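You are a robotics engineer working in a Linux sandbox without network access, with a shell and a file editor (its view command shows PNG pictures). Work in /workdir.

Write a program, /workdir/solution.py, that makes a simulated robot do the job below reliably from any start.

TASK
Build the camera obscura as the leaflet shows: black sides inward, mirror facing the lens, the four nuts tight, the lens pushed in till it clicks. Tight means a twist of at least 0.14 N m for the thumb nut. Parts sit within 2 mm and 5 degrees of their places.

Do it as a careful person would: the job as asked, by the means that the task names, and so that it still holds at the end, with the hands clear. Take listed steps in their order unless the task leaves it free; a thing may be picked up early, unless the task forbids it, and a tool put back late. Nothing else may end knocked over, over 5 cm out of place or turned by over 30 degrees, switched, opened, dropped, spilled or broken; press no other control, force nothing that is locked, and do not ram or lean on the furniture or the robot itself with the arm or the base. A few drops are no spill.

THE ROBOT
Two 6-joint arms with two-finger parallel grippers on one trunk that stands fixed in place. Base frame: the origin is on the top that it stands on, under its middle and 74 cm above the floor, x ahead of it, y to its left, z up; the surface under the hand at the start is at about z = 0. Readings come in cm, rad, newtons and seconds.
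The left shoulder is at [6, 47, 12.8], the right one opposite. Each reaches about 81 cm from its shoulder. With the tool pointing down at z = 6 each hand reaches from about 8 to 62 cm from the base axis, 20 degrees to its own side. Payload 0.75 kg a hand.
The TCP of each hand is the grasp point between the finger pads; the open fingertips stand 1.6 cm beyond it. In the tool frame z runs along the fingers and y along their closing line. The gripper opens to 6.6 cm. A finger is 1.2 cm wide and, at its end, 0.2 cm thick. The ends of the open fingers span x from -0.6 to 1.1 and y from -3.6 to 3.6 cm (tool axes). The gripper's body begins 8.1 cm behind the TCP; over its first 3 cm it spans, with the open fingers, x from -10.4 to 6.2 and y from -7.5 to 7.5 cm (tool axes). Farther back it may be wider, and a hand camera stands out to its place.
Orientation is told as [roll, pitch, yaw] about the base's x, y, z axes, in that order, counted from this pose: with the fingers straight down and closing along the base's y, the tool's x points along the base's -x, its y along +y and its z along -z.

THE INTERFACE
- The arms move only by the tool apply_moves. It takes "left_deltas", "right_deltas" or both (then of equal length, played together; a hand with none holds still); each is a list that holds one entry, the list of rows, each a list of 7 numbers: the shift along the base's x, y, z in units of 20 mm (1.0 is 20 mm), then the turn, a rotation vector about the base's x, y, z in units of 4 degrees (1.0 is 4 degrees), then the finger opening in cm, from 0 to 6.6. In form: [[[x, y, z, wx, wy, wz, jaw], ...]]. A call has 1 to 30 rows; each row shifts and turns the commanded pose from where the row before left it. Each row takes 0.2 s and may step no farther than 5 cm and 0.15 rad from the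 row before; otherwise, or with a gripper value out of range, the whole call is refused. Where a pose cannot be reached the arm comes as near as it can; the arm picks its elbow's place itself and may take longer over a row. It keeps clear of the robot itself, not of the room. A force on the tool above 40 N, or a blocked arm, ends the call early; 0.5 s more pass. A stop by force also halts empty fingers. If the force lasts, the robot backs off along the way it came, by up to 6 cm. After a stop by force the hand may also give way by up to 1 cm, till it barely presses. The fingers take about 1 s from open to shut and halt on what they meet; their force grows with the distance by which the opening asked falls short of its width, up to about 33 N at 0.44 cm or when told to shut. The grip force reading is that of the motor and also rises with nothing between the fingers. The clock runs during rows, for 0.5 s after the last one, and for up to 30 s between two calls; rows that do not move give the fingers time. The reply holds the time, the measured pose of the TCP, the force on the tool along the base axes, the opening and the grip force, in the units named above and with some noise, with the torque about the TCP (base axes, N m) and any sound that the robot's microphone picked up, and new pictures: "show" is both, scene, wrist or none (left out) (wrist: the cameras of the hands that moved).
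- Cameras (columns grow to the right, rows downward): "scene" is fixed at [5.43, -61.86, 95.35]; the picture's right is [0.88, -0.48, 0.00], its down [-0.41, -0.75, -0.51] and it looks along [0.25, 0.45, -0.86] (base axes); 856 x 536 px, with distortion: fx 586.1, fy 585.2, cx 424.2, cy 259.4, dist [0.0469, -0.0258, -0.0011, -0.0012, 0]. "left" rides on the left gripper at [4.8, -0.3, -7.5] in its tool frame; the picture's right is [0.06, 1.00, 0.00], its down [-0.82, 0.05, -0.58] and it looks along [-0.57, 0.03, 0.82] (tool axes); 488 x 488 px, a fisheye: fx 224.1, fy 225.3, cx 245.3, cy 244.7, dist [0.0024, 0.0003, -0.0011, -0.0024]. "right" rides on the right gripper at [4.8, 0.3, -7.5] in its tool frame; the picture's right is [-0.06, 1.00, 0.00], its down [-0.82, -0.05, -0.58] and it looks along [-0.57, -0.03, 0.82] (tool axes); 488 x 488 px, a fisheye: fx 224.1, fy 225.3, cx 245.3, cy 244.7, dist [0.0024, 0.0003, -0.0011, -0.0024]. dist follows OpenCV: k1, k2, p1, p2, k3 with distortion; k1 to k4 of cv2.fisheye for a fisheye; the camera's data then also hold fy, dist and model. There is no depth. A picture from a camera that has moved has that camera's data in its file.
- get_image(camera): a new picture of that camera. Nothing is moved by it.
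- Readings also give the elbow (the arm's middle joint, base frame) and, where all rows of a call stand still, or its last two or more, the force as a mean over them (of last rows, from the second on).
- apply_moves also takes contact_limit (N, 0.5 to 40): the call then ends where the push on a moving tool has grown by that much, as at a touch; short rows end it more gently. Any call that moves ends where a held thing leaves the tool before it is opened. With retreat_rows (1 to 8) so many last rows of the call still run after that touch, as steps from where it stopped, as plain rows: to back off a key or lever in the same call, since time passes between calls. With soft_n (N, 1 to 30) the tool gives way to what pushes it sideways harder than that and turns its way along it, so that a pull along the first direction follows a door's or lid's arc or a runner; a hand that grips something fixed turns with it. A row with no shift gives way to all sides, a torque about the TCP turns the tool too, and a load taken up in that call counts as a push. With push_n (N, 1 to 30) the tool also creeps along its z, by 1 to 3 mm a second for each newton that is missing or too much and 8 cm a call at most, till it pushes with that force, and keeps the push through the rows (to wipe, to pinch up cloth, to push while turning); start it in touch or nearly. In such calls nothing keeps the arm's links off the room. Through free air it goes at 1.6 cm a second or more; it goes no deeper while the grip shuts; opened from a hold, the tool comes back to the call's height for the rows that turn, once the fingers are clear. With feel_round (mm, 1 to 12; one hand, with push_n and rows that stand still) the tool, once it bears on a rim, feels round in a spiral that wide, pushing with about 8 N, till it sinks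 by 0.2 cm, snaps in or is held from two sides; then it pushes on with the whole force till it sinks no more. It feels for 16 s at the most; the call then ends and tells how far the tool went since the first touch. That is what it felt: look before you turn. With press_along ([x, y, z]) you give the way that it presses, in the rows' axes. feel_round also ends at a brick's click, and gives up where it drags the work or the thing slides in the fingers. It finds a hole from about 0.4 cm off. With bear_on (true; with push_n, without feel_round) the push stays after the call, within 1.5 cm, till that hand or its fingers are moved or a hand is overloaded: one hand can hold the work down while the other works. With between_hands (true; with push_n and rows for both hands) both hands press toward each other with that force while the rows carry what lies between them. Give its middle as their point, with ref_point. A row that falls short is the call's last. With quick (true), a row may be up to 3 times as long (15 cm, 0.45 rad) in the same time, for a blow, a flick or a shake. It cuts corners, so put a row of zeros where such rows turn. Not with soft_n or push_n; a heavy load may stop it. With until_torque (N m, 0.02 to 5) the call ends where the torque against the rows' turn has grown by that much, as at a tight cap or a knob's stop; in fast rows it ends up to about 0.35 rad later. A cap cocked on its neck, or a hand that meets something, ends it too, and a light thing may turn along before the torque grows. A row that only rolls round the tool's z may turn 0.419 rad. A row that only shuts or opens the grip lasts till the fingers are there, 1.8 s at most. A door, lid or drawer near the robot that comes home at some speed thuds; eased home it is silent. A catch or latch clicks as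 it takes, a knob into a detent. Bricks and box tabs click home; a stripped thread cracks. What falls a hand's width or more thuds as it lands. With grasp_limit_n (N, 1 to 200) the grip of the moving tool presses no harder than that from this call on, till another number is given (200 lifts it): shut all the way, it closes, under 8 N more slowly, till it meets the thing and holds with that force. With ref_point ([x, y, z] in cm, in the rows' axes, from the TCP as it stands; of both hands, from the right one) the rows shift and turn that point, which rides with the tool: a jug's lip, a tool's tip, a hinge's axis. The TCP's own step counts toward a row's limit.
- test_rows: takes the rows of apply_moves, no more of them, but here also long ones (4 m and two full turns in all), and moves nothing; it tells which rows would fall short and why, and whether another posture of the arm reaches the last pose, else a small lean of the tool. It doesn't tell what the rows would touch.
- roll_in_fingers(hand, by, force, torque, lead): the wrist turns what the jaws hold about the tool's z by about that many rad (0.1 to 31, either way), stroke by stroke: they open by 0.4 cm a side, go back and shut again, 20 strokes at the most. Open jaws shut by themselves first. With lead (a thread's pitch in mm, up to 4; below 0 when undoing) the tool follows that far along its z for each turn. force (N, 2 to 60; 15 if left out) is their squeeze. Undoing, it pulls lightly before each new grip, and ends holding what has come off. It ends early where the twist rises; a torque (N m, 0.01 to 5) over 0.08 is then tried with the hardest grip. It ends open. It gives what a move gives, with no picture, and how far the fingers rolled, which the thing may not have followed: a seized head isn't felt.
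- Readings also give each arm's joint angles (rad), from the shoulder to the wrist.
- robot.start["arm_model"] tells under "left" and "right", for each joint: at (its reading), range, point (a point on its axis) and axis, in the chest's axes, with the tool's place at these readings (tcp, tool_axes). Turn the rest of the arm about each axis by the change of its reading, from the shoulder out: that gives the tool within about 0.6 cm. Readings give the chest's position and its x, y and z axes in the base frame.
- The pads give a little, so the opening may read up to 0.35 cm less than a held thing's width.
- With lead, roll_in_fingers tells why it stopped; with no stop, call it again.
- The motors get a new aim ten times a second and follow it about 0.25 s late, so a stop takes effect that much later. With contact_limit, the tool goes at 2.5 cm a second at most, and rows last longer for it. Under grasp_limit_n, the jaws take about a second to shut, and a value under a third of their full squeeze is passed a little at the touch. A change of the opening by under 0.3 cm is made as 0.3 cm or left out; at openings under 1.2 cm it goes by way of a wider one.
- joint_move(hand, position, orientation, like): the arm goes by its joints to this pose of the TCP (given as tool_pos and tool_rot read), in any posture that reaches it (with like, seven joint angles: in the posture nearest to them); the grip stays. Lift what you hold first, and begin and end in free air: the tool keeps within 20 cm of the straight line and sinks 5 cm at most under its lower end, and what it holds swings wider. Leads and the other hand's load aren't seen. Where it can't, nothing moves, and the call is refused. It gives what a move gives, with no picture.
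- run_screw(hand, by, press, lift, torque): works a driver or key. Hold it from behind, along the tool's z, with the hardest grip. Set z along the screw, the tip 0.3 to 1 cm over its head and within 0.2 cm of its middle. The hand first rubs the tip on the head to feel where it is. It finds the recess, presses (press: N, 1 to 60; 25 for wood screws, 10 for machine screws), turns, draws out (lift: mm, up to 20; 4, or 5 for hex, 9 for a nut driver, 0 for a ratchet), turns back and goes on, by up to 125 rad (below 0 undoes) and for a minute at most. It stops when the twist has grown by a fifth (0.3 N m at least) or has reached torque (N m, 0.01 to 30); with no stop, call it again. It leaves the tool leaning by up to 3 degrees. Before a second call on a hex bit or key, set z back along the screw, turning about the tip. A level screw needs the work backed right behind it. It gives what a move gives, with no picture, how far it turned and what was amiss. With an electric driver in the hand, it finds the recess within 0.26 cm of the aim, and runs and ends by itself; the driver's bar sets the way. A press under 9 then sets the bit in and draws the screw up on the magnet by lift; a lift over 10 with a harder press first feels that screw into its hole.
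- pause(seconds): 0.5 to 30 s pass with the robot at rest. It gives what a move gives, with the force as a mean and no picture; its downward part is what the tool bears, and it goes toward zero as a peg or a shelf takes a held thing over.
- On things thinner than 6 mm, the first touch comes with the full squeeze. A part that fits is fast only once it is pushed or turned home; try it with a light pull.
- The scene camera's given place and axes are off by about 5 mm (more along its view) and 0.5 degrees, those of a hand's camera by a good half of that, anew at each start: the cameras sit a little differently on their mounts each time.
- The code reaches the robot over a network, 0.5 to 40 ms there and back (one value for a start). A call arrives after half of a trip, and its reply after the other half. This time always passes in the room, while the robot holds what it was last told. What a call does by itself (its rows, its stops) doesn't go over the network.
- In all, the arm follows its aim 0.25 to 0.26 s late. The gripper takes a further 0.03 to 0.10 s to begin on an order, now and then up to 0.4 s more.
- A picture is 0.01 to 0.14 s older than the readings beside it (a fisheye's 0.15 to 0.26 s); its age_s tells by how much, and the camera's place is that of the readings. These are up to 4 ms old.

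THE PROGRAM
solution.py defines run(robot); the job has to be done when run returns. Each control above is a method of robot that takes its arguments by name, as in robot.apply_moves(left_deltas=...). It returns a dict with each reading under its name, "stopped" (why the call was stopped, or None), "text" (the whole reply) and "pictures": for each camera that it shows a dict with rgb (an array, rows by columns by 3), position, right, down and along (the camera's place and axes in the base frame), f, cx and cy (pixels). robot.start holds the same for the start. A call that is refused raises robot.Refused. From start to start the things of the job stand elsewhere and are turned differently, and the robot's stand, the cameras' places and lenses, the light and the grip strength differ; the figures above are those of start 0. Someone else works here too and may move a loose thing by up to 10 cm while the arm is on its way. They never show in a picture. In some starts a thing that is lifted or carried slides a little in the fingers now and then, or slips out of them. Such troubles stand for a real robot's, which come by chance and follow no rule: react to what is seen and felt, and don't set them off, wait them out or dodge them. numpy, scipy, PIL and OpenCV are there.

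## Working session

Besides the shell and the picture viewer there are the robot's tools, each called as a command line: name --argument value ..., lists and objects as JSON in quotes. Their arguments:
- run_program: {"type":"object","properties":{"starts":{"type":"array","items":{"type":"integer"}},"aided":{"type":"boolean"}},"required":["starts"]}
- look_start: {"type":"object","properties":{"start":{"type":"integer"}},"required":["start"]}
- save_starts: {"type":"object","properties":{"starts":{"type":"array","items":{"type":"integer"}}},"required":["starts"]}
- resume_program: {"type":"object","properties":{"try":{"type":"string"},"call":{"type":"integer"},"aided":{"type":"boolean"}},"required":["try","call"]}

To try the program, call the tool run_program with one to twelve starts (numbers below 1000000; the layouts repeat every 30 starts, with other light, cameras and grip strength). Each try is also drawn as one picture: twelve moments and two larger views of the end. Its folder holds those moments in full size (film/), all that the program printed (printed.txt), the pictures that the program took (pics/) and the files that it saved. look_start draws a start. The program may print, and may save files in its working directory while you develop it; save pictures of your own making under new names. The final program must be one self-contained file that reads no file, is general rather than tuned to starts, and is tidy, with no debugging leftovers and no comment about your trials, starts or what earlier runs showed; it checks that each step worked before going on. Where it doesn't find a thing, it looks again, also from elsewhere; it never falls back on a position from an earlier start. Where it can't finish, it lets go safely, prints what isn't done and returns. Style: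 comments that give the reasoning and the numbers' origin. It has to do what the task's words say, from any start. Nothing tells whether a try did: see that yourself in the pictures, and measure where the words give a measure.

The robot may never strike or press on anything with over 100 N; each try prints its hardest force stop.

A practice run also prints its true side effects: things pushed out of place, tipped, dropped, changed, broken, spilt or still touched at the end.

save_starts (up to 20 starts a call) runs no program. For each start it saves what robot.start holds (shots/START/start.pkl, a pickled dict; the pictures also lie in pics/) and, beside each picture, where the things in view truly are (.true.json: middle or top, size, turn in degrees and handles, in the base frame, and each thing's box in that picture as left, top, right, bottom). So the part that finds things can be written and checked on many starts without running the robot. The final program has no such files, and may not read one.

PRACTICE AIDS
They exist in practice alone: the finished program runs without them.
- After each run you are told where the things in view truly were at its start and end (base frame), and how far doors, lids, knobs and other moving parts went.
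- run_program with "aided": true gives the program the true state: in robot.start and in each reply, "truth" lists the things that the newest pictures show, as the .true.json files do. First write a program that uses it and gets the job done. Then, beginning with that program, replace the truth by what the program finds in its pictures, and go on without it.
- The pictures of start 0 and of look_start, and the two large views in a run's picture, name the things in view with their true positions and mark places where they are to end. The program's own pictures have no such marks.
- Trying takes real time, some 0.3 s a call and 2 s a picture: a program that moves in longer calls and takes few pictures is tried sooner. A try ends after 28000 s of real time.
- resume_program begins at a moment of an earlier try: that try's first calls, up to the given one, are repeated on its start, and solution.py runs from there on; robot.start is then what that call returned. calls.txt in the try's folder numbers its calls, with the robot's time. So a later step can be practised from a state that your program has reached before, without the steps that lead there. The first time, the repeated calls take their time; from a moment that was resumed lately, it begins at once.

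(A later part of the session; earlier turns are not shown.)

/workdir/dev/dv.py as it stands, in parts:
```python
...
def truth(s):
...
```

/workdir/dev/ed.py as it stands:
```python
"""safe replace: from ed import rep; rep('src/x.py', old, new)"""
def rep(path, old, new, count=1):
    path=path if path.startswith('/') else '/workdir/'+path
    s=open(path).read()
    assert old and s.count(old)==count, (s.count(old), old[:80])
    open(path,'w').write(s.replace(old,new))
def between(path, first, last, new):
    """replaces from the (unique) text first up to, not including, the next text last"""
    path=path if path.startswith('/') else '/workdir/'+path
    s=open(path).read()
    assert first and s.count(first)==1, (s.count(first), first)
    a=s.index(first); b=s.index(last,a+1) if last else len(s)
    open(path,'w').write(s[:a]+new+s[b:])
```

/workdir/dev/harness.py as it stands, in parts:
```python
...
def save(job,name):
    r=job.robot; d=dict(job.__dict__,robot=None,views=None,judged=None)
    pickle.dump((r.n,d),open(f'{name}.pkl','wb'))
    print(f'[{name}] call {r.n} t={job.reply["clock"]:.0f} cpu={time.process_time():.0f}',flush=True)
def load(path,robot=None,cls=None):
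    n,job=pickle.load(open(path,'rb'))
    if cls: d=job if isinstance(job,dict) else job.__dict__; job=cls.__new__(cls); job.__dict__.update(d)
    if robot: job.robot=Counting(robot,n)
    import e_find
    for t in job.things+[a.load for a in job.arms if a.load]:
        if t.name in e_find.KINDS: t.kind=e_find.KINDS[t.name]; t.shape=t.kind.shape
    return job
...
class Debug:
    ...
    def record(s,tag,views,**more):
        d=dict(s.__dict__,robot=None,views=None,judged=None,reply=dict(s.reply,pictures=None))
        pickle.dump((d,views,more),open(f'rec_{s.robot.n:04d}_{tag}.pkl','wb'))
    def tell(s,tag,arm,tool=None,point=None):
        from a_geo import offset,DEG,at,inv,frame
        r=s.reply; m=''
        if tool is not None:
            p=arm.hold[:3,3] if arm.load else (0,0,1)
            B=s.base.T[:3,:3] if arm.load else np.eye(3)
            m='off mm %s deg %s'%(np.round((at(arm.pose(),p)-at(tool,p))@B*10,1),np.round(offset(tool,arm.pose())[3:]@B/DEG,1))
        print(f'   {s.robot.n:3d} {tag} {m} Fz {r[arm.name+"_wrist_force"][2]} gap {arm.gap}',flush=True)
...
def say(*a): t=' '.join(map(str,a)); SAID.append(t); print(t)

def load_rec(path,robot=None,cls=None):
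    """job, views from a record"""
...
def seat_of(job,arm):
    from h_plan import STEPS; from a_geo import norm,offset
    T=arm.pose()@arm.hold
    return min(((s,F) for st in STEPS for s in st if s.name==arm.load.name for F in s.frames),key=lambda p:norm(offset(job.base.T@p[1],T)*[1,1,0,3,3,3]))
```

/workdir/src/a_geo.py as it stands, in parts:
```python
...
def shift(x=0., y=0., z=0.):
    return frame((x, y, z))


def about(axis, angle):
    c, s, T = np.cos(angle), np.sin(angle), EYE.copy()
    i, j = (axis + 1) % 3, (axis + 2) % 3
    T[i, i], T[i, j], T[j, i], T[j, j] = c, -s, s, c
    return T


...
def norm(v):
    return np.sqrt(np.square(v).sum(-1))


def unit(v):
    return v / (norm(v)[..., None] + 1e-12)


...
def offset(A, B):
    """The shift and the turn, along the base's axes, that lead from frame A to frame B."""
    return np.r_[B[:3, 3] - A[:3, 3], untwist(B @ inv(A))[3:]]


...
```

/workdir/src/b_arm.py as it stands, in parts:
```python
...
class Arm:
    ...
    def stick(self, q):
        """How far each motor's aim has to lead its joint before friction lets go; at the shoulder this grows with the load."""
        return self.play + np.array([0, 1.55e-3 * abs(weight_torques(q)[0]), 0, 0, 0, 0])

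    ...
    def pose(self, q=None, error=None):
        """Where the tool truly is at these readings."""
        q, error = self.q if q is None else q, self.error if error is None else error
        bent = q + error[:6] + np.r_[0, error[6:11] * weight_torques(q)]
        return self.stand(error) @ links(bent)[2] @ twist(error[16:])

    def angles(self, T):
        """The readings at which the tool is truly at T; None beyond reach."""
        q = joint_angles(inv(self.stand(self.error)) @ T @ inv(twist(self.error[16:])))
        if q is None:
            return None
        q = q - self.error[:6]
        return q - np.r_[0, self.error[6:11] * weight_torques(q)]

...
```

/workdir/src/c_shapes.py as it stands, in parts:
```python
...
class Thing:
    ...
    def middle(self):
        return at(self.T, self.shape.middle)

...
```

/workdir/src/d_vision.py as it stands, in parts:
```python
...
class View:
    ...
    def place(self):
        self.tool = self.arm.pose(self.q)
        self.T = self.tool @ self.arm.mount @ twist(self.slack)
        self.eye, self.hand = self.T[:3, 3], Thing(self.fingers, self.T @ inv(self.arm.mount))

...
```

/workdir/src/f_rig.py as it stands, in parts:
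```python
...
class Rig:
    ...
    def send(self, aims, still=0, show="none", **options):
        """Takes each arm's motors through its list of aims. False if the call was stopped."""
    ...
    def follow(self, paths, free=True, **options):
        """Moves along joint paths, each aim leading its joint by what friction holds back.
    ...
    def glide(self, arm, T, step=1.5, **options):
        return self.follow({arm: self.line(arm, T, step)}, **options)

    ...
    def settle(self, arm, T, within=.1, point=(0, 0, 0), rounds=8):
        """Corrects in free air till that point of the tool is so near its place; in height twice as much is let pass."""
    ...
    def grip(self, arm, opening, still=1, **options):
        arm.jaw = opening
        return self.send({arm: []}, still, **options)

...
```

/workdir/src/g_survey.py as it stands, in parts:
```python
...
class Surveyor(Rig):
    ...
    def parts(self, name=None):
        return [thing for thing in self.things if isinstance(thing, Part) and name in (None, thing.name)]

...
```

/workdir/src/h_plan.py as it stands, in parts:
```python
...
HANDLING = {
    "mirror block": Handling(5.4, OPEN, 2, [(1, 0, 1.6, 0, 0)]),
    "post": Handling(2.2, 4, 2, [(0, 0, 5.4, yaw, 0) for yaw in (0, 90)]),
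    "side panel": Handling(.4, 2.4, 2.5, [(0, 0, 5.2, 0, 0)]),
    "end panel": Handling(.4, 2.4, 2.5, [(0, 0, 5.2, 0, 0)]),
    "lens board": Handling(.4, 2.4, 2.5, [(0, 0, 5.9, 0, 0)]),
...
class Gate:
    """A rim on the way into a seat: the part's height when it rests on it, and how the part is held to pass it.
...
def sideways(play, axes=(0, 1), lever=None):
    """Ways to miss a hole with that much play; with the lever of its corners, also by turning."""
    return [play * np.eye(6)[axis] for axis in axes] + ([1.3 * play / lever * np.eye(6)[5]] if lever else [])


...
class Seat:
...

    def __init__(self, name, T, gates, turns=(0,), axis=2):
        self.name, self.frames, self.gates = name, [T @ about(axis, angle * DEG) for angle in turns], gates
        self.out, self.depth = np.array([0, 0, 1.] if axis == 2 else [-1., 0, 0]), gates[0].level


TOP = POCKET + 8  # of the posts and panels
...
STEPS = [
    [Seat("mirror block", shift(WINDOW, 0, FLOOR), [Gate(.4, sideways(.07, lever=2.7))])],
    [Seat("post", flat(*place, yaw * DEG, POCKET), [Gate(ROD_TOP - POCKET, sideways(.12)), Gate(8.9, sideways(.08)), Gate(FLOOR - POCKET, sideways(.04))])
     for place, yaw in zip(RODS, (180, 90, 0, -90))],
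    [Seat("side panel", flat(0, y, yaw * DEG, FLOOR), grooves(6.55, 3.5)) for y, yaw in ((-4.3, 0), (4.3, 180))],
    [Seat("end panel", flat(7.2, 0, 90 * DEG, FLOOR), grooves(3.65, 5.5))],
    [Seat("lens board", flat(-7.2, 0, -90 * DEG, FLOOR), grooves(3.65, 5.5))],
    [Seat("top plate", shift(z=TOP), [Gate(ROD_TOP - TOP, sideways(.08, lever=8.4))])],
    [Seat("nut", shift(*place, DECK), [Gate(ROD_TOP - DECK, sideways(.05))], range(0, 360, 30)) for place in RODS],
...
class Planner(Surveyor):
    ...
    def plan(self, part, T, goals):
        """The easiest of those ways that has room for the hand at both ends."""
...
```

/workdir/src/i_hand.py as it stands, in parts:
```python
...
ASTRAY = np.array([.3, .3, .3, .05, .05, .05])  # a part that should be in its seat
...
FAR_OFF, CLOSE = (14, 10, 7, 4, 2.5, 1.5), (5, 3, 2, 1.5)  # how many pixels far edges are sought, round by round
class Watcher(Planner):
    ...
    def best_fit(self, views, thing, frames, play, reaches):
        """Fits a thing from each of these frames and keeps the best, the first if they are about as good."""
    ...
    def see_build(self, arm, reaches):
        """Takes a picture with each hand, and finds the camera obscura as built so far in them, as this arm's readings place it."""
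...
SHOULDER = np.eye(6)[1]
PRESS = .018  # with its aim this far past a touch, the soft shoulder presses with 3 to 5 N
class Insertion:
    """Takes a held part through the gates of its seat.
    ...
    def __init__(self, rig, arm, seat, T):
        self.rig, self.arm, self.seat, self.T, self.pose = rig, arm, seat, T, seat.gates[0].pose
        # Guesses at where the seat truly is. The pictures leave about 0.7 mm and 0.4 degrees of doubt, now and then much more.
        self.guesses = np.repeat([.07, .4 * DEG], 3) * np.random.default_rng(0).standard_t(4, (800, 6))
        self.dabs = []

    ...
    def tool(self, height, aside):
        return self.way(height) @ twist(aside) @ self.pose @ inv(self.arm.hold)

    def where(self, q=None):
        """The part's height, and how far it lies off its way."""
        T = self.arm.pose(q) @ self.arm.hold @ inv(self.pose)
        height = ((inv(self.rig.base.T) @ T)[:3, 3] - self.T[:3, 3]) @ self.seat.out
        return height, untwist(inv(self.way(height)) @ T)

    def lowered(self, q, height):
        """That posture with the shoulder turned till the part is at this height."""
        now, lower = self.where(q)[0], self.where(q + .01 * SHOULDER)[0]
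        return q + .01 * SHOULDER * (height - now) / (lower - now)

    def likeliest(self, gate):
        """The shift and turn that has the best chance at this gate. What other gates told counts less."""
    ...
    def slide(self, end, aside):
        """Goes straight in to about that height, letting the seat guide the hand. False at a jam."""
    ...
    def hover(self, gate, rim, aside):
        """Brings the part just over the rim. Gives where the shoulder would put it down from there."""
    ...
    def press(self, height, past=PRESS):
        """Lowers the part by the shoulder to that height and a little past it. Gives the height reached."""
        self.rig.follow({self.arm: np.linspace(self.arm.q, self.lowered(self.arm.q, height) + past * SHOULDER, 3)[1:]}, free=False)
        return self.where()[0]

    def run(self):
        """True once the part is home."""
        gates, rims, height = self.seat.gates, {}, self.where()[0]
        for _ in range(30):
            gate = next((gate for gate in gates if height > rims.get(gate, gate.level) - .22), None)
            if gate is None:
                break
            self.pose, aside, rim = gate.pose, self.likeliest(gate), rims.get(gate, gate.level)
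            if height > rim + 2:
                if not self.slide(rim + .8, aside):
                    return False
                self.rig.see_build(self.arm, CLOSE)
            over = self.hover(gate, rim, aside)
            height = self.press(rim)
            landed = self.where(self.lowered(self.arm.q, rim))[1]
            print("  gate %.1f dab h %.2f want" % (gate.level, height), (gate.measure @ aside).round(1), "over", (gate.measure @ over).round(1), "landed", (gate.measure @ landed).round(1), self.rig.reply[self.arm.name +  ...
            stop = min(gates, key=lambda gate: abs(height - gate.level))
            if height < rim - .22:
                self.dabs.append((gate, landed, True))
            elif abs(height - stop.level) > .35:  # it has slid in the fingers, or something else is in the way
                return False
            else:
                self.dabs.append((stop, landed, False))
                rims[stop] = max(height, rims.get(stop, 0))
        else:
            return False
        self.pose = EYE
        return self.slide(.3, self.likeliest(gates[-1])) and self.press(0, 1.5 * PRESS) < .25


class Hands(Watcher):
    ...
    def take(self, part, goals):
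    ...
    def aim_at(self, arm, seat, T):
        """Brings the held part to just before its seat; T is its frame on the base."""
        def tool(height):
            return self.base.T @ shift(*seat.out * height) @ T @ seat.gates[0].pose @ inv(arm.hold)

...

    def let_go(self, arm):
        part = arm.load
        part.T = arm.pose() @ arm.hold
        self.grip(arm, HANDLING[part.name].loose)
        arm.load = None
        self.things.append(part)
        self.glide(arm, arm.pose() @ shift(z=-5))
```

```bash
cd /workdir; cp -r src backup/src_1310; cat > solution.py <<'EOF'
import os; os.environ['OPENBLAS_NUM_THREADS']='1'
import sys; sys.path.insert(0,'/workdir/dev')
from harness import *
from i_hand import *
class J(Hands,Debug): pass
def wiggle(ins,rim,A,past,rows=28,phase=0,period=4):
    arm=ins.arm; q0=arm.q; joints=[0,3,4,5]
    here=arm.pose()@arm.hold
    levers=np.array([offset(here,arm.pose(q0+s)@arm.hold) for s in 1e-5*np.eye(6)[joints]])/1e-5
    w=np.array([1,1,.3,3,3,10])
    M=np.zeros((6,2)); M[joints]=np.linalg.pinv((levers*w).T)[:,:2]
    k=np.arange(rows); d=phase+(k//period)*np.pi*3/7
    amp=A*np.sin(2*np.pi*(k+1)/period)
    path=np.linspace(ins.lowered(q0,rim+.1),ins.lowered(q0,rim)+past*SHOULDER,rows)+(amp[:,None]*np.c_[np.cos(d),np.sin(d)])@M.T
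    ways=np.sign(np.round(np.diff([q0,*path],axis=0),5))
    ins.rig.send({arm:path+ways*arm.stick(q0)},1)
    return ins.where()[0]
@quiet
def run(robot):
    job,views=load_rec('035_start24/rec_0087*',robot,J)
    arm=[a for a in job.arms if a.load][0]; seat,T=seat_of(job,arm)
    ins=Insertion(job,arm,seat,T); gate=seat.gates[-1]; rim=.4
    dice=np.random.default_rng(0); say('lean %.0f'%(np.arccos(-arm.pose()[2,2])/DEG),arm.name,arm.q)
    for n in range(12):
        aside=np.r_[dice.uniform(-.1,.1,2),0,0,0,0]; A=(.2,.4,.6)[n%3]
        over=ins.hover(gate,rim,aside)
        h=wiggle(ins,rim,A,.012,phase=n)
        say(n,A,'over',over[:2]*10,'h %.2f'%h,ins.where()[1][:2]*10,job.reply[arm.name+'_wrist_force'])
    job.see_build(arm,CLOSE)
EOF
ls runs/035_start24/*.pkl; grep -n "" runs/035_start24/calls.txt | sed -n '84,92p' | cut -c1-200
```

```text
runs/035_start24/rec_0039_shut.pkl
runs/035_start24/rec_0041_lifted.pkl
runs/035_start24/rec_0044_build.pkl
runs/035_start24/rec_0046_build.pkl
runs/035_start24/rec_0058_build.pkl
runs/035_start24/rec_0061_build.pkl
runs/035_start24/rec_0069_shut.pkl
runs/035_start24/rec_0071_lifted.pkl
runs/035_start24/rec_0074_build.pkl
runs/035_start24/rec_0076_build.pkl
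runs/035_start24/rec_0087_build.pkl
runs/035_start24/rec_0218_build.pkl
runs/035_start24/step0.pkl
84:84 235.8 s apply_moves
85:85 236.9 s apply_moves
86:86 238.0 s apply_moves
87:87 238.9 s apply_moves
88:88 239.9 s apply_moves
89:89 240.6 s apply_moves
90:90 241.3 s apply_moves
91:91 242.0 s apply_moves
92:92 242.9 s apply_moves
```

resume_program --try "035_start24" --call 87

```text
start 24: the program ran to its end; ended at 348 s after 58 calls; force stops 0; side effects: obscura post1 is still touched; picture: runs/036_start24/film.png
truly, at the start (base frame, cm): camera base middle [17.8, -8.7, 5.5], turned -102.0 degrees; mirror block middle [27.6, -45.2, 3.1], turned -94.0 degrees; grooved post middle [26.8, 5.2, 4.0], turned 148.0 degrees; grooved post middle [36.1, -16.0, 4.0], turned 80.0 degrees; grooved post middle [13.9, 19.2, 4.0], turned -11.0 degrees; grooved post middle [35.9, 9.7, 4.0], turned -45.0 degrees; side panel middle [7.9, 9.7, 4.6], turned -60.0 degrees; side panel middle [18.5, 13.3, 4.6], turned -90.0 degrees; end panel middle [26.6, 17.8, 4.6], turned -88.0 degrees; lens board middle [6.7, 29.8, 4.6], turned -56.0 degrees; top plate middle [21.8, -31.9, 1.4], turned -165.0 degrees; frosted screen middle [-4.3, -29.0, 0.7], turned -68.0 degrees; viewing hood middle [22.8, -59.9, 2.8], turned -81.0 degrees; thumb nut middle [37.3, -22.9, 0.6], turned 71.0 degrees; thumb nut middle [-1.7, -21.6, 0.6], turned 85.0 degrees; thumb nut middle [30.9, -19.6, 0.6], turned -100.0 degrees
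truly, at the end (base frame, cm): camera base middle [17.9, -8.7, 5.5], turned -103.0 degrees; mirror block middle [17.5, -10.7, 4.9], turned -103.0 degrees; grooved post middle [26.8, 5.2, 4.0], turned 148.0 degrees; grooved post middle [20.6, -16.8, 5.4], turned 78.0 degrees; grooved post middle [13.9, 19.2, 4.0], turned -11.0 degrees; grooved post middle [35.9, 9.7, 4.0], turned -45.0 degrees; side panel middle [7.9, 9.7, 4.6], turned -60.0 degrees; side panel middle [18.5, 13.3, 4.6], turned -90.0 degrees; end panel middle [26.6, 17.8, 4.6], turned -88.0 degrees; lens board middle [6.7, 29.8, 4.6], turned -56.0 degrees; top plate middle [21.8, -31.9, 1.4], turned -165.0 degrees; frosted screen middle [-4.3, -29.0, 0.7], turned -68.0 degrees; viewing hood middle [22.8, -59.9, 2.8], turned -81.0 degrees; thumb nut middle [3.1, -9.7, 0.6], turned 68.0 degrees; thumb nut middle [37.3, -22.9, 0.6], turned 71.0 degrees; thumb nut middle [-1.7, -21.6, 0.6], turned 85.0 degrees
lean 1 right [ 1.15  0.01  2.02 -0.01  1.06 -0.18]
0 0.2 over [-0.5  -0.67] h 0.40 [ 0.07 -0.55] [-1.8, -6.2, 10.5]
1 0.4 over [-1.07 -0.75] h 0.03 [-1.48 -0.37] [1.3, 1.7, 9.4]
2 0.6 over [-0.3  -0.28] h 0.03 [ 1.43 -0.86] [-0.2, -4.4, 2.3]
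3 0.2 over [ 0.75 -0.08] h 0.42 [ 1.05 -0.05] [-0.8, -5.0, 7.5]
4 0.4 over [-0.01  0.85] h 0.39 [-0.45  0.91] [1.0, -3.2, 8.6]
5 0.6 over [ 0.24 -0.46] h 0.01 [ 0.69 -0.35] [-2.1, -2.1, 2.1]
6 0.2 over [ 0.79 -0.62] h 0.05 [ 0.86 -0.51] [-0.3, -2.2, 2.2]
7 0.4 over [ 1.07 -1.16] h 0.37 [ 1.49 -0.96] [-3.6, -9.4, 8.4]
8 0.6 over [0.33 0.15] h -0.03 [ 0.67 -0.13] [2.1, -4.2, 1.4]
9 0.2 over [0.13 0.12] h 0.06 [-0.33 -0.05] [-1.7, -0.9, 1.0]
10 0.4 over [-0.11 -0.15] h 0.37 [-0.62 -0.17] [-3.1, 4.7, 7.9]
11 0.6 over [-0.73 -0.63] h -0.04 [-1.87 -0.94] [-2.9, 0.6, 4.0]
```

```bash
cd /workdir
python - <<'EOF'
import sys; sys.path.insert(0,'/workdir/dev')
from ed import *
between('solution.py',"    for n in range(12):","    job.see_build(arm,CLOSE)",'''    for n in range(18):
        aside=np.r_[dice.uniform(-.2,.2,2),0,0,0,0]; A,per=((.6,4),(.8,4),(.4,6))[n%3]
        ins.rig.follow({arm:np.array([ins.lowered(arm.angles(ins.tool(rim,aside)),rim+.4)])})
        ins.rig.follow({arm:np.array([ins.lowered(arm.angles(ins.tool(rim,aside)),rim+.35)])})
        h0,over=ins.where()
        h=wiggle(ins,rim,A,.010,phase=n,period=per)
        say(n,A,per,'over %.2f'%h0,(over[:2]*10).round(1),'h %.2f'%h,(ins.where()[1][:2]*10).round(1),job.reply[arm.name+'_wrist_force'][2])
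''')
EOF
```

```text
(no output)
```

resume_program --try "035_start24" --call 87

```text
start 24: the program ran to its end; ended at 380 s after 55 calls; force stops 0; side effects: obscura post1 is still touched; picture: runs/037_start24/film.png
truly, at the start (base frame, cm): camera base middle [17.8, -8.7, 5.5], turned -102.0 degrees; mirror block middle [27.6, -45.2, 3.1], turned -94.0 degrees; grooved post middle [26.8, 5.2, 4.0], turned 148.0 degrees; grooved post middle [36.1, -16.0, 4.0], turned 80.0 degrees; grooved post middle [13.9, 19.2, 4.0], turned -11.0 degrees; grooved post middle [35.9, 9.7, 4.0], turned -45.0 degrees; side panel middle [7.9, 9.7, 4.6], turned -60.0 degrees; side panel middle [18.5, 13.3, 4.6], turned -90.0 degrees; end panel middle [26.6, 17.8, 4.6], turned -88.0 degrees; lens board middle [6.7, 29.8, 4.6], turned -56.0 degrees; top plate middle [21.8, -31.9, 1.4], turned -165.0 degrees; frosted screen middle [-4.3, -29.0, 0.7], turned -68.0 degrees; viewing hood middle [22.8, -59.9, 2.8], turned -81.0 degrees; thumb nut middle [37.3, -22.9, 0.6], turned 71.0 degrees; thumb nut middle [-1.7, -21.6, 0.6], turned 85.0 degrees; thumb nut middle [30.9, -19.6, 0.6], turned -100.0 degrees
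truly, at the end (base frame, cm): camera base middle [18.0, -8.8, 5.5], turned -104.0 degrees; mirror block middle [17.6, -10.7, 4.9], turned -104.0 degrees; grooved post middle [26.8, 5.2, 4.0], turned 148.0 degrees; grooved post middle [20.5, -16.9, 5.8], turned 78.0 degrees; grooved post middle [13.9, 19.2, 4.0], turned -11.0 degrees; grooved post middle [35.9, 9.7, 4.0], turned -45.0 degrees; side panel middle [7.9, 9.7, 4.6], turned -60.0 degrees; side panel middle [18.5, 13.3, 4.6], turned -90.0 degrees; end panel middle [26.6, 17.8, 4.6], turned -88.0 degrees; lens board middle [6.7, 29.8, 4.6], turned -56.0 degrees; top plate middle [21.8, -31.9, 1.4], turned -165.0 degrees; frosted screen middle [-4.3, -29.0, 0.7], turned -68.0 degrees; viewing hood middle [22.8, -59.9, 2.8], turned -81.0 degrees; thumb nut middle [3.1, -9.7, 0.6], turned 68.0 degrees; thumb nut middle [37.3, -22.9, 0.6], turned 71.0 degrees; thumb nut middle [-1.7, -21.6, 0.6], turned 85.0 degrees
lean 1 right [ 1.15  0.01  2.02 -0.01  1.06 -0.18]
0 0.6 4 over 0.55 [-0.3 -0.4] h 0.06 [-1.2 -1.2] 1.7
1 0.8 4 over 0.80 [ 0.3 -1.6] h 0.25 [-2.2 -1.8] 2.6
2 0.4 6 over 0.75 [-1.  -1.8] h 0.12 [-1.3 -1.5] -0.5
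3 0.6 4 over 0.72 [1.8 0.5] h 0.39 [3.  1.7] 5.1
4 0.8 4 over 0.86 [3.6 1.5] h 0.39 [2.5 3.5] 3.4
5 0.4 6 over 0.85 [3.3 2.6] h 0.30 [2.8 2.7] 4.8
6 0.6 4 over 0.93 [ 3.4 -1.6] h 0.39 [ 0.9 -5. ] 15.1
7 0.8 4 over 0.88 [ 2.2 -4.5] h -0.06 [-0.5 -4.6] 13.6
8 0.4 6 over 0.75 [ 1.1 -4.5] h -0.04 [-1.8 -2.2] -0.3
9 0.6 4 over 0.67 [-0.5  0.1] h 0.33 [-1.1  1.2] 4.5
10 0.8 4 over 0.84 [-0.1 -0. ] h 0.29 [0.1 0.2] 0.7
11 0.4 6 over 0.77 [ 1.1 -1. ] h 0.34 [ 0.5 -0.5] 4.5
12 0.6 4 over 0.82 [ 1.7 -0.4] h 0.33 [ 2.4 -0.1] 5.3
13 0.8 4 over 1.09 [ 3.9 -0.2] h 0.27 [3.9 0.9] 8.4
14 0.4 6 over 0.85 [3.8 2. ] h 0.25 [2.3 2.7] 3.0
15 0.6 4 over 0.75 [2.7 2. ] h 0.06 [0.9 2.3] 0.1
16 0.8 4 over 0.94 [1.4 1.7] h 0.18 [-1.3  1.2] 12.3
17 0.4 6 over 0.70 [ 0.3 -0.3] h 0.19 [-1.5 -0.6] 10.9
```

```bash
cd /workdir
cat > solution.py <<'EOF'
import os; os.environ['OPENBLAS_NUM_THREADS']='1'
import sys; sys.path.insert(0,'/workdir/dev')
from harness import *
from i_hand import *
class J(Hands,Debug): pass
def rattle(job,arm,Ax,Ay,rows=24,period=6):
    q0=arm.q; joints=[0,3,4,5]; here=arm.pose()
    levers=np.array([offset(here,arm.pose(q0+s)) for s in 1e-5*np.eye(6)[joints]])/1e-5
    w=np.array([1,1,.3,3,3,10])
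    M=np.zeros((6,3)); M[joints]=np.linalg.pinv((levers*w).T)[:,:3]
    k=np.arange(1,rows+1); y=unit(here[:3,1]*[1,1,0]); x=np.cross(y,[0,0,1])
    way=Ay*np.sin(2*np.pi*k/period)[:,None]*y+Ax*np.sin(2*np.pi*k/8)[:,None]*x
    path=q0+way@M.T
    ways=np.sign(np.round(np.diff([q0,*path],axis=0),5))
    base=arm.aim.copy(); aims=path+ways*arm.stick(q0); aims[:,1:3]=q0[1:3]
    job.send({arm:aims},2,'wrist')
def zpost(job):
    P=(job.base.T@job.TT)[:2,3]
    c=[t for t in job.reply['truth'] if t['name']=='grooved post' and norm(np.array(t['centre'][:2])-P)<2] if isinstance(job.reply['truth'],list) else [t for t in job.reply['truth']['things'] if t['name']=='grooved post' and norm(np.array(t['centre'][:2])-P)<2]
    return c[0]['centre'][2]-5.4 if c else np.nan
@quiet
def run(robot):
    job,views=load_rec('035_start24/rec_0087*',robot,J)
    arm=[a for a in job.arms if a.load][0]; seat,T=seat_of(job,arm); job.TT=T
    ins=Insertion(job,arm,seat,T); gate=seat.gates[-1]; rim=.4
    dice=np.random.default_rng(0)
    for n in range(12):
        a=dice.uniform(0,6.3); aside=np.r_[.15*np.cos(a),.15*np.sin(a),0,0,0,0]; G,Ax,Ay=((2.5,.3,.4),(2.5,.5,.6),(2.7,.4,.7))[n%3]
        ins.hover(gate,rim,aside); ins.press(rim,.004)
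        job.grip(arm,G,3,show='wrist'); z0=zpost(job); g=arm.gap
        rattle(job,arm,Ax,Ay); z1=zpost(job)
        say(n,G,Ax,Ay,'gap',g,'z %.1f -> %.1f'%(z0,z1))
        job.settle(arm,ins.tool(z1 if z1==z1 else .4,np.zeros(6)),.1); job.grip(arm,0)
        e=(inv(arm.pose())@ins.way(z1 if z1==z1 else .4)); arm.hold=shift(*(e[:3,3]-arm.hold[:3,3])*[1,0,1])@arm.hold
    job.see_build(arm,CLOSE)
EOF
```

```text
(no output)
```

resume_program --try "035_start24" --call 87 --aided true

```text
start 24: the program ran to its end; ended at 400 s after 124 calls; force stops 0; side effects: obscura post1 is still touched; picture: runs/038_start24/film.png
truly, at the start (base frame, cm): camera base middle [17.8, -8.7, 5.5], turned -102.0 degrees; mirror block middle [27.6, -45.2, 3.1], turned -94.0 degrees; grooved post middle [26.8, 5.2, 4.0], turned 148.0 degrees; grooved post middle [36.1, -16.0, 4.0], turned 80.0 degrees; grooved post middle [13.9, 19.2, 4.0], turned -11.0 degrees; grooved post middle [35.9, 9.7, 4.0], turned -45.0 degrees; side panel middle [7.9, 9.7, 4.6], turned -60.0 degrees; side panel middle [18.5, 13.3, 4.6], turned -90.0 degrees; end panel middle [26.6, 17.8, 4.6], turned -88.0 degrees; lens board middle [6.7, 29.8, 4.6], turned -56.0 degrees; top plate middle [21.8, -31.9, 1.4], turned -165.0 degrees; frosted screen middle [-4.3, -29.0, 0.7], turned -68.0 degrees; viewing hood middle [22.8, -59.9, 2.8], turned -81.0 degrees; thumb nut middle [37.3, -22.9, 0.6], turned 71.0 degrees; thumb nut middle [-1.7, -21.6, 0.6], turned 85.0 degrees; thumb nut middle [30.9, -19.6, 0.6], turned -100.0 degrees
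truly, at the end (base frame, cm): camera base middle [17.7, -8.5, 5.5], turned -102.0 degrees; mirror block middle [17.3, -10.4, 4.9], turned -102.0 degrees; grooved post middle [26.8, 5.2, 4.0], turned 148.0 degrees; grooved post middle [20.4, -16.4, 5.4], turned 78.0 degrees; grooved post middle [13.9, 19.2, 4.0], turned -11.0 degrees; grooved post middle [35.9, 9.7, 4.0], turned -45.0 degrees; side panel middle [7.9, 9.7, 4.6], turned -60.0 degrees; side panel middle [18.5, 13.3, 4.6], turned -90.0 degrees; end panel middle [26.6, 17.8, 4.6], turned -88.0 degrees; lens board middle [6.7, 29.8, 4.6], turned -56.0 degrees; top plate middle [21.8, -31.9, 1.4], turned -165.0 degrees; frosted screen middle [-4.3, -29.0, 0.7], turned -68.0 degrees; viewing hood middle [22.8, -59.9, 2.8], turned -81.0 degrees; thumb nut middle [3.1, -9.7, 0.6], turned 68.0 degrees; thumb nut middle [37.3, -22.9, 0.6], turned 71.0 degrees; thumb nut middle [-1.7, -21.6, 0.6], turned 85.0 degrees
0 2.5 0.3 0.4 gap 2.52 z 0.4 -> 0.0
1 2.5 0.5 0.6 gap 2.52 z 0.0 -> 0.0
2 2.7 0.4 0.7 gap 2.73 z 0.0 -> 0.0
3 2.5 0.3 0.4 gap 2.52 z 0.4 -> 0.4
4 2.5 0.5 0.6 gap 2.52 z 0.4 -> 0.0
5 2.7 0.4 0.7 gap 2.73 z 0.4 -> 0.0
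6 2.5 0.3 0.4 gap 2.52 z 0.0 -> 0.0
7 2.5 0.5 0.6 gap 2.52 z 0.0 -> 0.0
8 2.7 0.4 0.7 gap 2.73 z 0.4 -> 0.0
9 2.5 0.3 0.4 gap 2.52 z 0.4 -> 0.0
10 2.5 0.5 0.6 gap 2.52 z 0.4 -> 0.0
11 2.7 0.4 0.7 gap 2.76 z 0.4 -> 0.3
```

```bash
cd /workdir
python - <<'EOF'
import sys; sys.path.insert(0,'/workdir/dev')
from ed import *
rep('src/h_plan.py','''    def __init__(self, name, T, gates, turns=(0,), axis=2):
        self.name, self.frames, self.gates = name, [T @ about(axis, angle * DEG) for angle in turns], gates
''','''    def __init__(self, name, T, gates, turns=(0,), axis=2, drop=0.):
        self.name, self.frames, self.gates, self.drop = name, [T @ about(axis, angle * DEG) for angle in turns], gates, drop
''')
rep('src/h_plan.py',"Gate(8.9, sideways(.08)), Gate(FLOOR - POCKET, sideways(.04))])","Gate(8.9, sideways(.08))], drop=FLOOR - POCKET)")
rep('src/h_plan.py',"[Gate(ROD_TOP - TOP, sideways(.08, lever=8.4))]","[Gate(ROD_TOP - TOP, sideways(.12, lever=8.4)), Gate(.9, sideways(.08, lever=8.4))]")
rep('src/i_hand.py','''        return self.slide(.3, self.likeliest(gates[-1])) and self.press(0, 1.5 * PRESS) < .25
''','''        drop = self.seat.drop
        return self.slide(drop + .3, self.likeliest(gates[-1])) and self.press(drop, PRESS / 3 if drop else 1.5 * PRESS) < drop + .25
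''')
between('src/i_hand.py',"    def let_go(self, arm):",None,'''    def rattle(self, arm, size):
        """Shakes the loosened fingers sideways, by waist and wrist alone, so that the part between them finds its way down."""
        joints, here, beats = [0, 3, 4, 5], arm.pose(), np.arange(1, 25)[:, None] * 2 * np.pi
        levers = np.array([offset(here, arm.pose(arm.q + step)) for step in 1e-5 * np.eye(6)[joints]]) / 1e-5
        across = unit(here[:3, 1] * [1, 1, 0])
        ways = size * (np.sin(beats / 6) * across + .8 * np.sin(beats / 8) * np.cross(across, [0, 0, 1]))
        turns = np.zeros((len(ways), 6))
        turns[:, joints] = ways @ np.linalg.pinv((levers * [1, 1, .3, 3, 3, 10]).T)[:, :3].T
        self.send({arm: arm.q + turns + np.sign(np.diff(turns, axis=0, prepend=0).round(5)) * arm.stick(arm.q)})

    def see_seated(self, arm, part, seat, T):
        """How far the released part is from its place."""
        views, _ = self.see_build(arm, CLOSE)
        self.best_fit(views, part, [self.base.T @ shift(*seat.out * height) @ T for height in (0, .4)], ASTRAY, CLOSE)
        self.record("seated", views)  # dev
        return offset(T @ shift(*part.shape.middle), inv(self.base.T) @ part.T @ shift(*part.shape.middle))

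    def let_go(self, arm, seat, T):
        part = arm.load
        part.T = arm.pose() @ arm.hold
        self.grip(arm, HANDLING[part.name].width + .35)
        arm.load = None
        self.things.append(part)
        for size in (0, .5, .6, .7, .5, .8):
            if size:
                self.rattle(arm, size)
            off = self.see_seated(arm, part, seat, T)
            self.check(part, T, size, off)  # dev
            if off[:3] @ seat.out < .17 or not seat.drop:
                break
        self.grip(arm, HANDLING[part.name].loose)
        self.glide(arm, arm.pose() @ shift(z=-5))
''')
rep('dev/harness.py',"    def tell(s,",'''    def truth(s,name,near):
        t=s.reply.get('truth') or []
        t=t['things'] if isinstance(t,dict) else t
        c=[x for x in t if name.split()[-1] in x['name']]
        return min(c,key=lambda x:np.linalg.norm(np.array(x['centre'])-near)) if c else None
    def check(s,part,T,size,off):
        t=s.truth(part.name,part.middle); b=s.truth('base',s.base.middle); tz='?'
        if t: tz='%.1f tilt %s'%(t['centre'][2]-(T[2,3]+part.shape.middle[2]),t['tilt'])
        say('  rattle',size,'seen',(off[:3]*10).round(1),(off[3:]*57.3).round(0),'true z',tz)
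    def tell(s,''')
EOF
cat > solution.py <<'EOF'
import os; os.environ['OPENBLAS_NUM_THREADS']='1'
import sys; sys.path.insert(0,'/workdir/dev')
from harness import *
from i_hand import *
class J(Hands,Debug): pass
@quiet
def run(robot):
    job=load('/workdir/runs/035_start24/step0.pkl',robot,J)
    for n,step in list(enumerate(STEPS))[1:3]:
        seats=list(step)
        while seats:
            goals=job.goals(seats)
            part=min([p for p in job.parts(seats[0].name) if p not in job.built],key=lambda p:job.plan(p,p.T,goals)[0])
            arm,goal=job.take(part,goals); seat=goal.seat
            T=min(seat.frames,key=lambda F:norm(offset(job.base.T@F,goal.T)[3:]))
            job.aim_at(arm,seat,T)
            ins=Insertion(job,arm,seat,T); ok=ins.run()
            h=ins.where()[0]
            say(part.name[:4],arm.name[0],ok,''.join(str(seat.gates.index(g)) if not p else '+' for g,_,p in ins.dabs),'h %.2f'%h,(ins.where()[1][:3]*10).round(1),job.robot.n)
            if not ok: job.see_build(arm,CLOSE); return
            job.let_go(arm,seat,T)
            part.T=job.base.T@T; job.built.append(part); seats.remove(seat)
        save(job,'step%d'%n)
EOF
cd src; python -c "import i_hand"; grep -n "step0" ../runs/035_start24/log.txt
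```

```text
22:[step0] call 61 t=200 cpu=3
```

resume_program --try "035_start24" --call 61 --aided true

```text
start 24: the program ran to its end; ended at 593 s after 323 calls; force stops 0; side effects: obscura front is still touched; picture: runs/039_start24/film.png
truly, at the start (base frame, cm): camera base middle [17.8, -8.7, 5.5], turned -102.0 degrees; mirror block middle [27.6, -45.2, 3.1], turned -94.0 degrees; grooved post middle [26.8, 5.2, 4.0], turned 148.0 degrees; grooved post middle [36.1, -16.0, 4.0], turned 80.0 degrees; grooved post middle [13.9, 19.2, 4.0], turned -11.0 degrees; grooved post middle [35.9, 9.7, 4.0], turned -45.0 degrees; side panel middle [7.9, 9.7, 4.6], turned -60.0 degrees; side panel middle [18.5, 13.3, 4.6], turned -90.0 degrees; end panel middle [26.6, 17.8, 4.6], turned -88.0 degrees; lens board middle [6.7, 29.8, 4.6], turned -56.0 degrees; top plate middle [21.8, -31.9, 1.4], turned -165.0 degrees; frosted screen middle [-4.3, -29.0, 0.7], turned -68.0 degrees; viewing hood middle [22.8, -59.9, 2.8], turned -81.0 degrees; thumb nut middle [37.3, -22.9, 0.6], turned 71.0 degrees; thumb nut middle [-1.7, -21.6, 0.6], turned 85.0 degrees; thumb nut middle [30.9, -19.6, 0.6], turned -100.0 degrees
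truly, at the end (base frame, cm): camera base middle [17.1, -9.2, 5.5], turned -97.0 degrees; mirror block middle [16.9, -11.2, 4.9], turned -97.0 degrees; grooved post middle [13.7, -1.5, 5.4], turned -96.0 degrees; grooved post middle [20.5, -16.8, 5.4], turned 83.0 degrees; grooved post middle [12.2, -13.1, 5.9], turned -13.0 degrees; grooved post middle [22.2, -2.5, 5.4], turned 173.0 degrees; side panel middle [13.1, -8.8, 13.2], turned -98.0 degrees; side panel middle [18.5, 13.3, 4.6], turned -90.0 degrees; end panel middle [26.6, 17.8, 4.6], turned -88.0 degrees; lens board middle [6.7, 29.8, 4.6], turned -56.0 degrees; top plate middle [21.8, -31.9, 1.4], turned -165.0 degrees; frosted screen middle [-4.3, -29.0, 0.7], turned -68.0 degrees; viewing hood middle [22.8, -59.9, 2.8], turned -81.0 degrees; thumb nut middle [3.1, -9.7, 0.6], turned 68.0 degrees; thumb nut middle [37.3, -22.9, 0.6], turned 71.0 degrees; thumb nut middle [-1.7, -21.6, 0.6], turned 85.0 degrees
post r True +1111111+ h 0.47 [-0.7  0.3  0. ] 125
  rattle 0 seen [1.  0.2 1.2] [-0. -1. -1.] true z 0.0 tilt 0
post l True 0+1+ h 0.22 [-0.9 -0.1  0. ] 166
  rattle 0 seen [-0.9 -0.1 -0.1] [ 0.  0. -1.] true z 0.0 tilt 0
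post l True 0++ h 0.49 [ 0.  -0.2  0. ] 209
  rattle 0 seen [-0.9  0.6  0.3] [-0.  1. -1.] true z 0.0 tilt 0
post l True 0+110000000000000000000+ h 0.60 [3.6 6.7 0. ] 345
  rattle 0 seen [-1.7 -1.8  4.3] [ 1. -1. -2.] true z 0.9 tilt 8
  rattle 0.5 seen [ 2.9 -0.2  4. ] [ 1. -1.  6.] true z 0.8 tilt 7
  rattle 0.6 seen [1.2 0.4 2.8] [-3. -2.  6.] true z 0.5 tilt 5
  rattle 0.7 seen [ 1.9  0.1 -0.2] [-2.  0.  3.] true z 0.6 tilt 22
side r False 00+ h 7.58 [-4.3  0.2  0. ] 383
```

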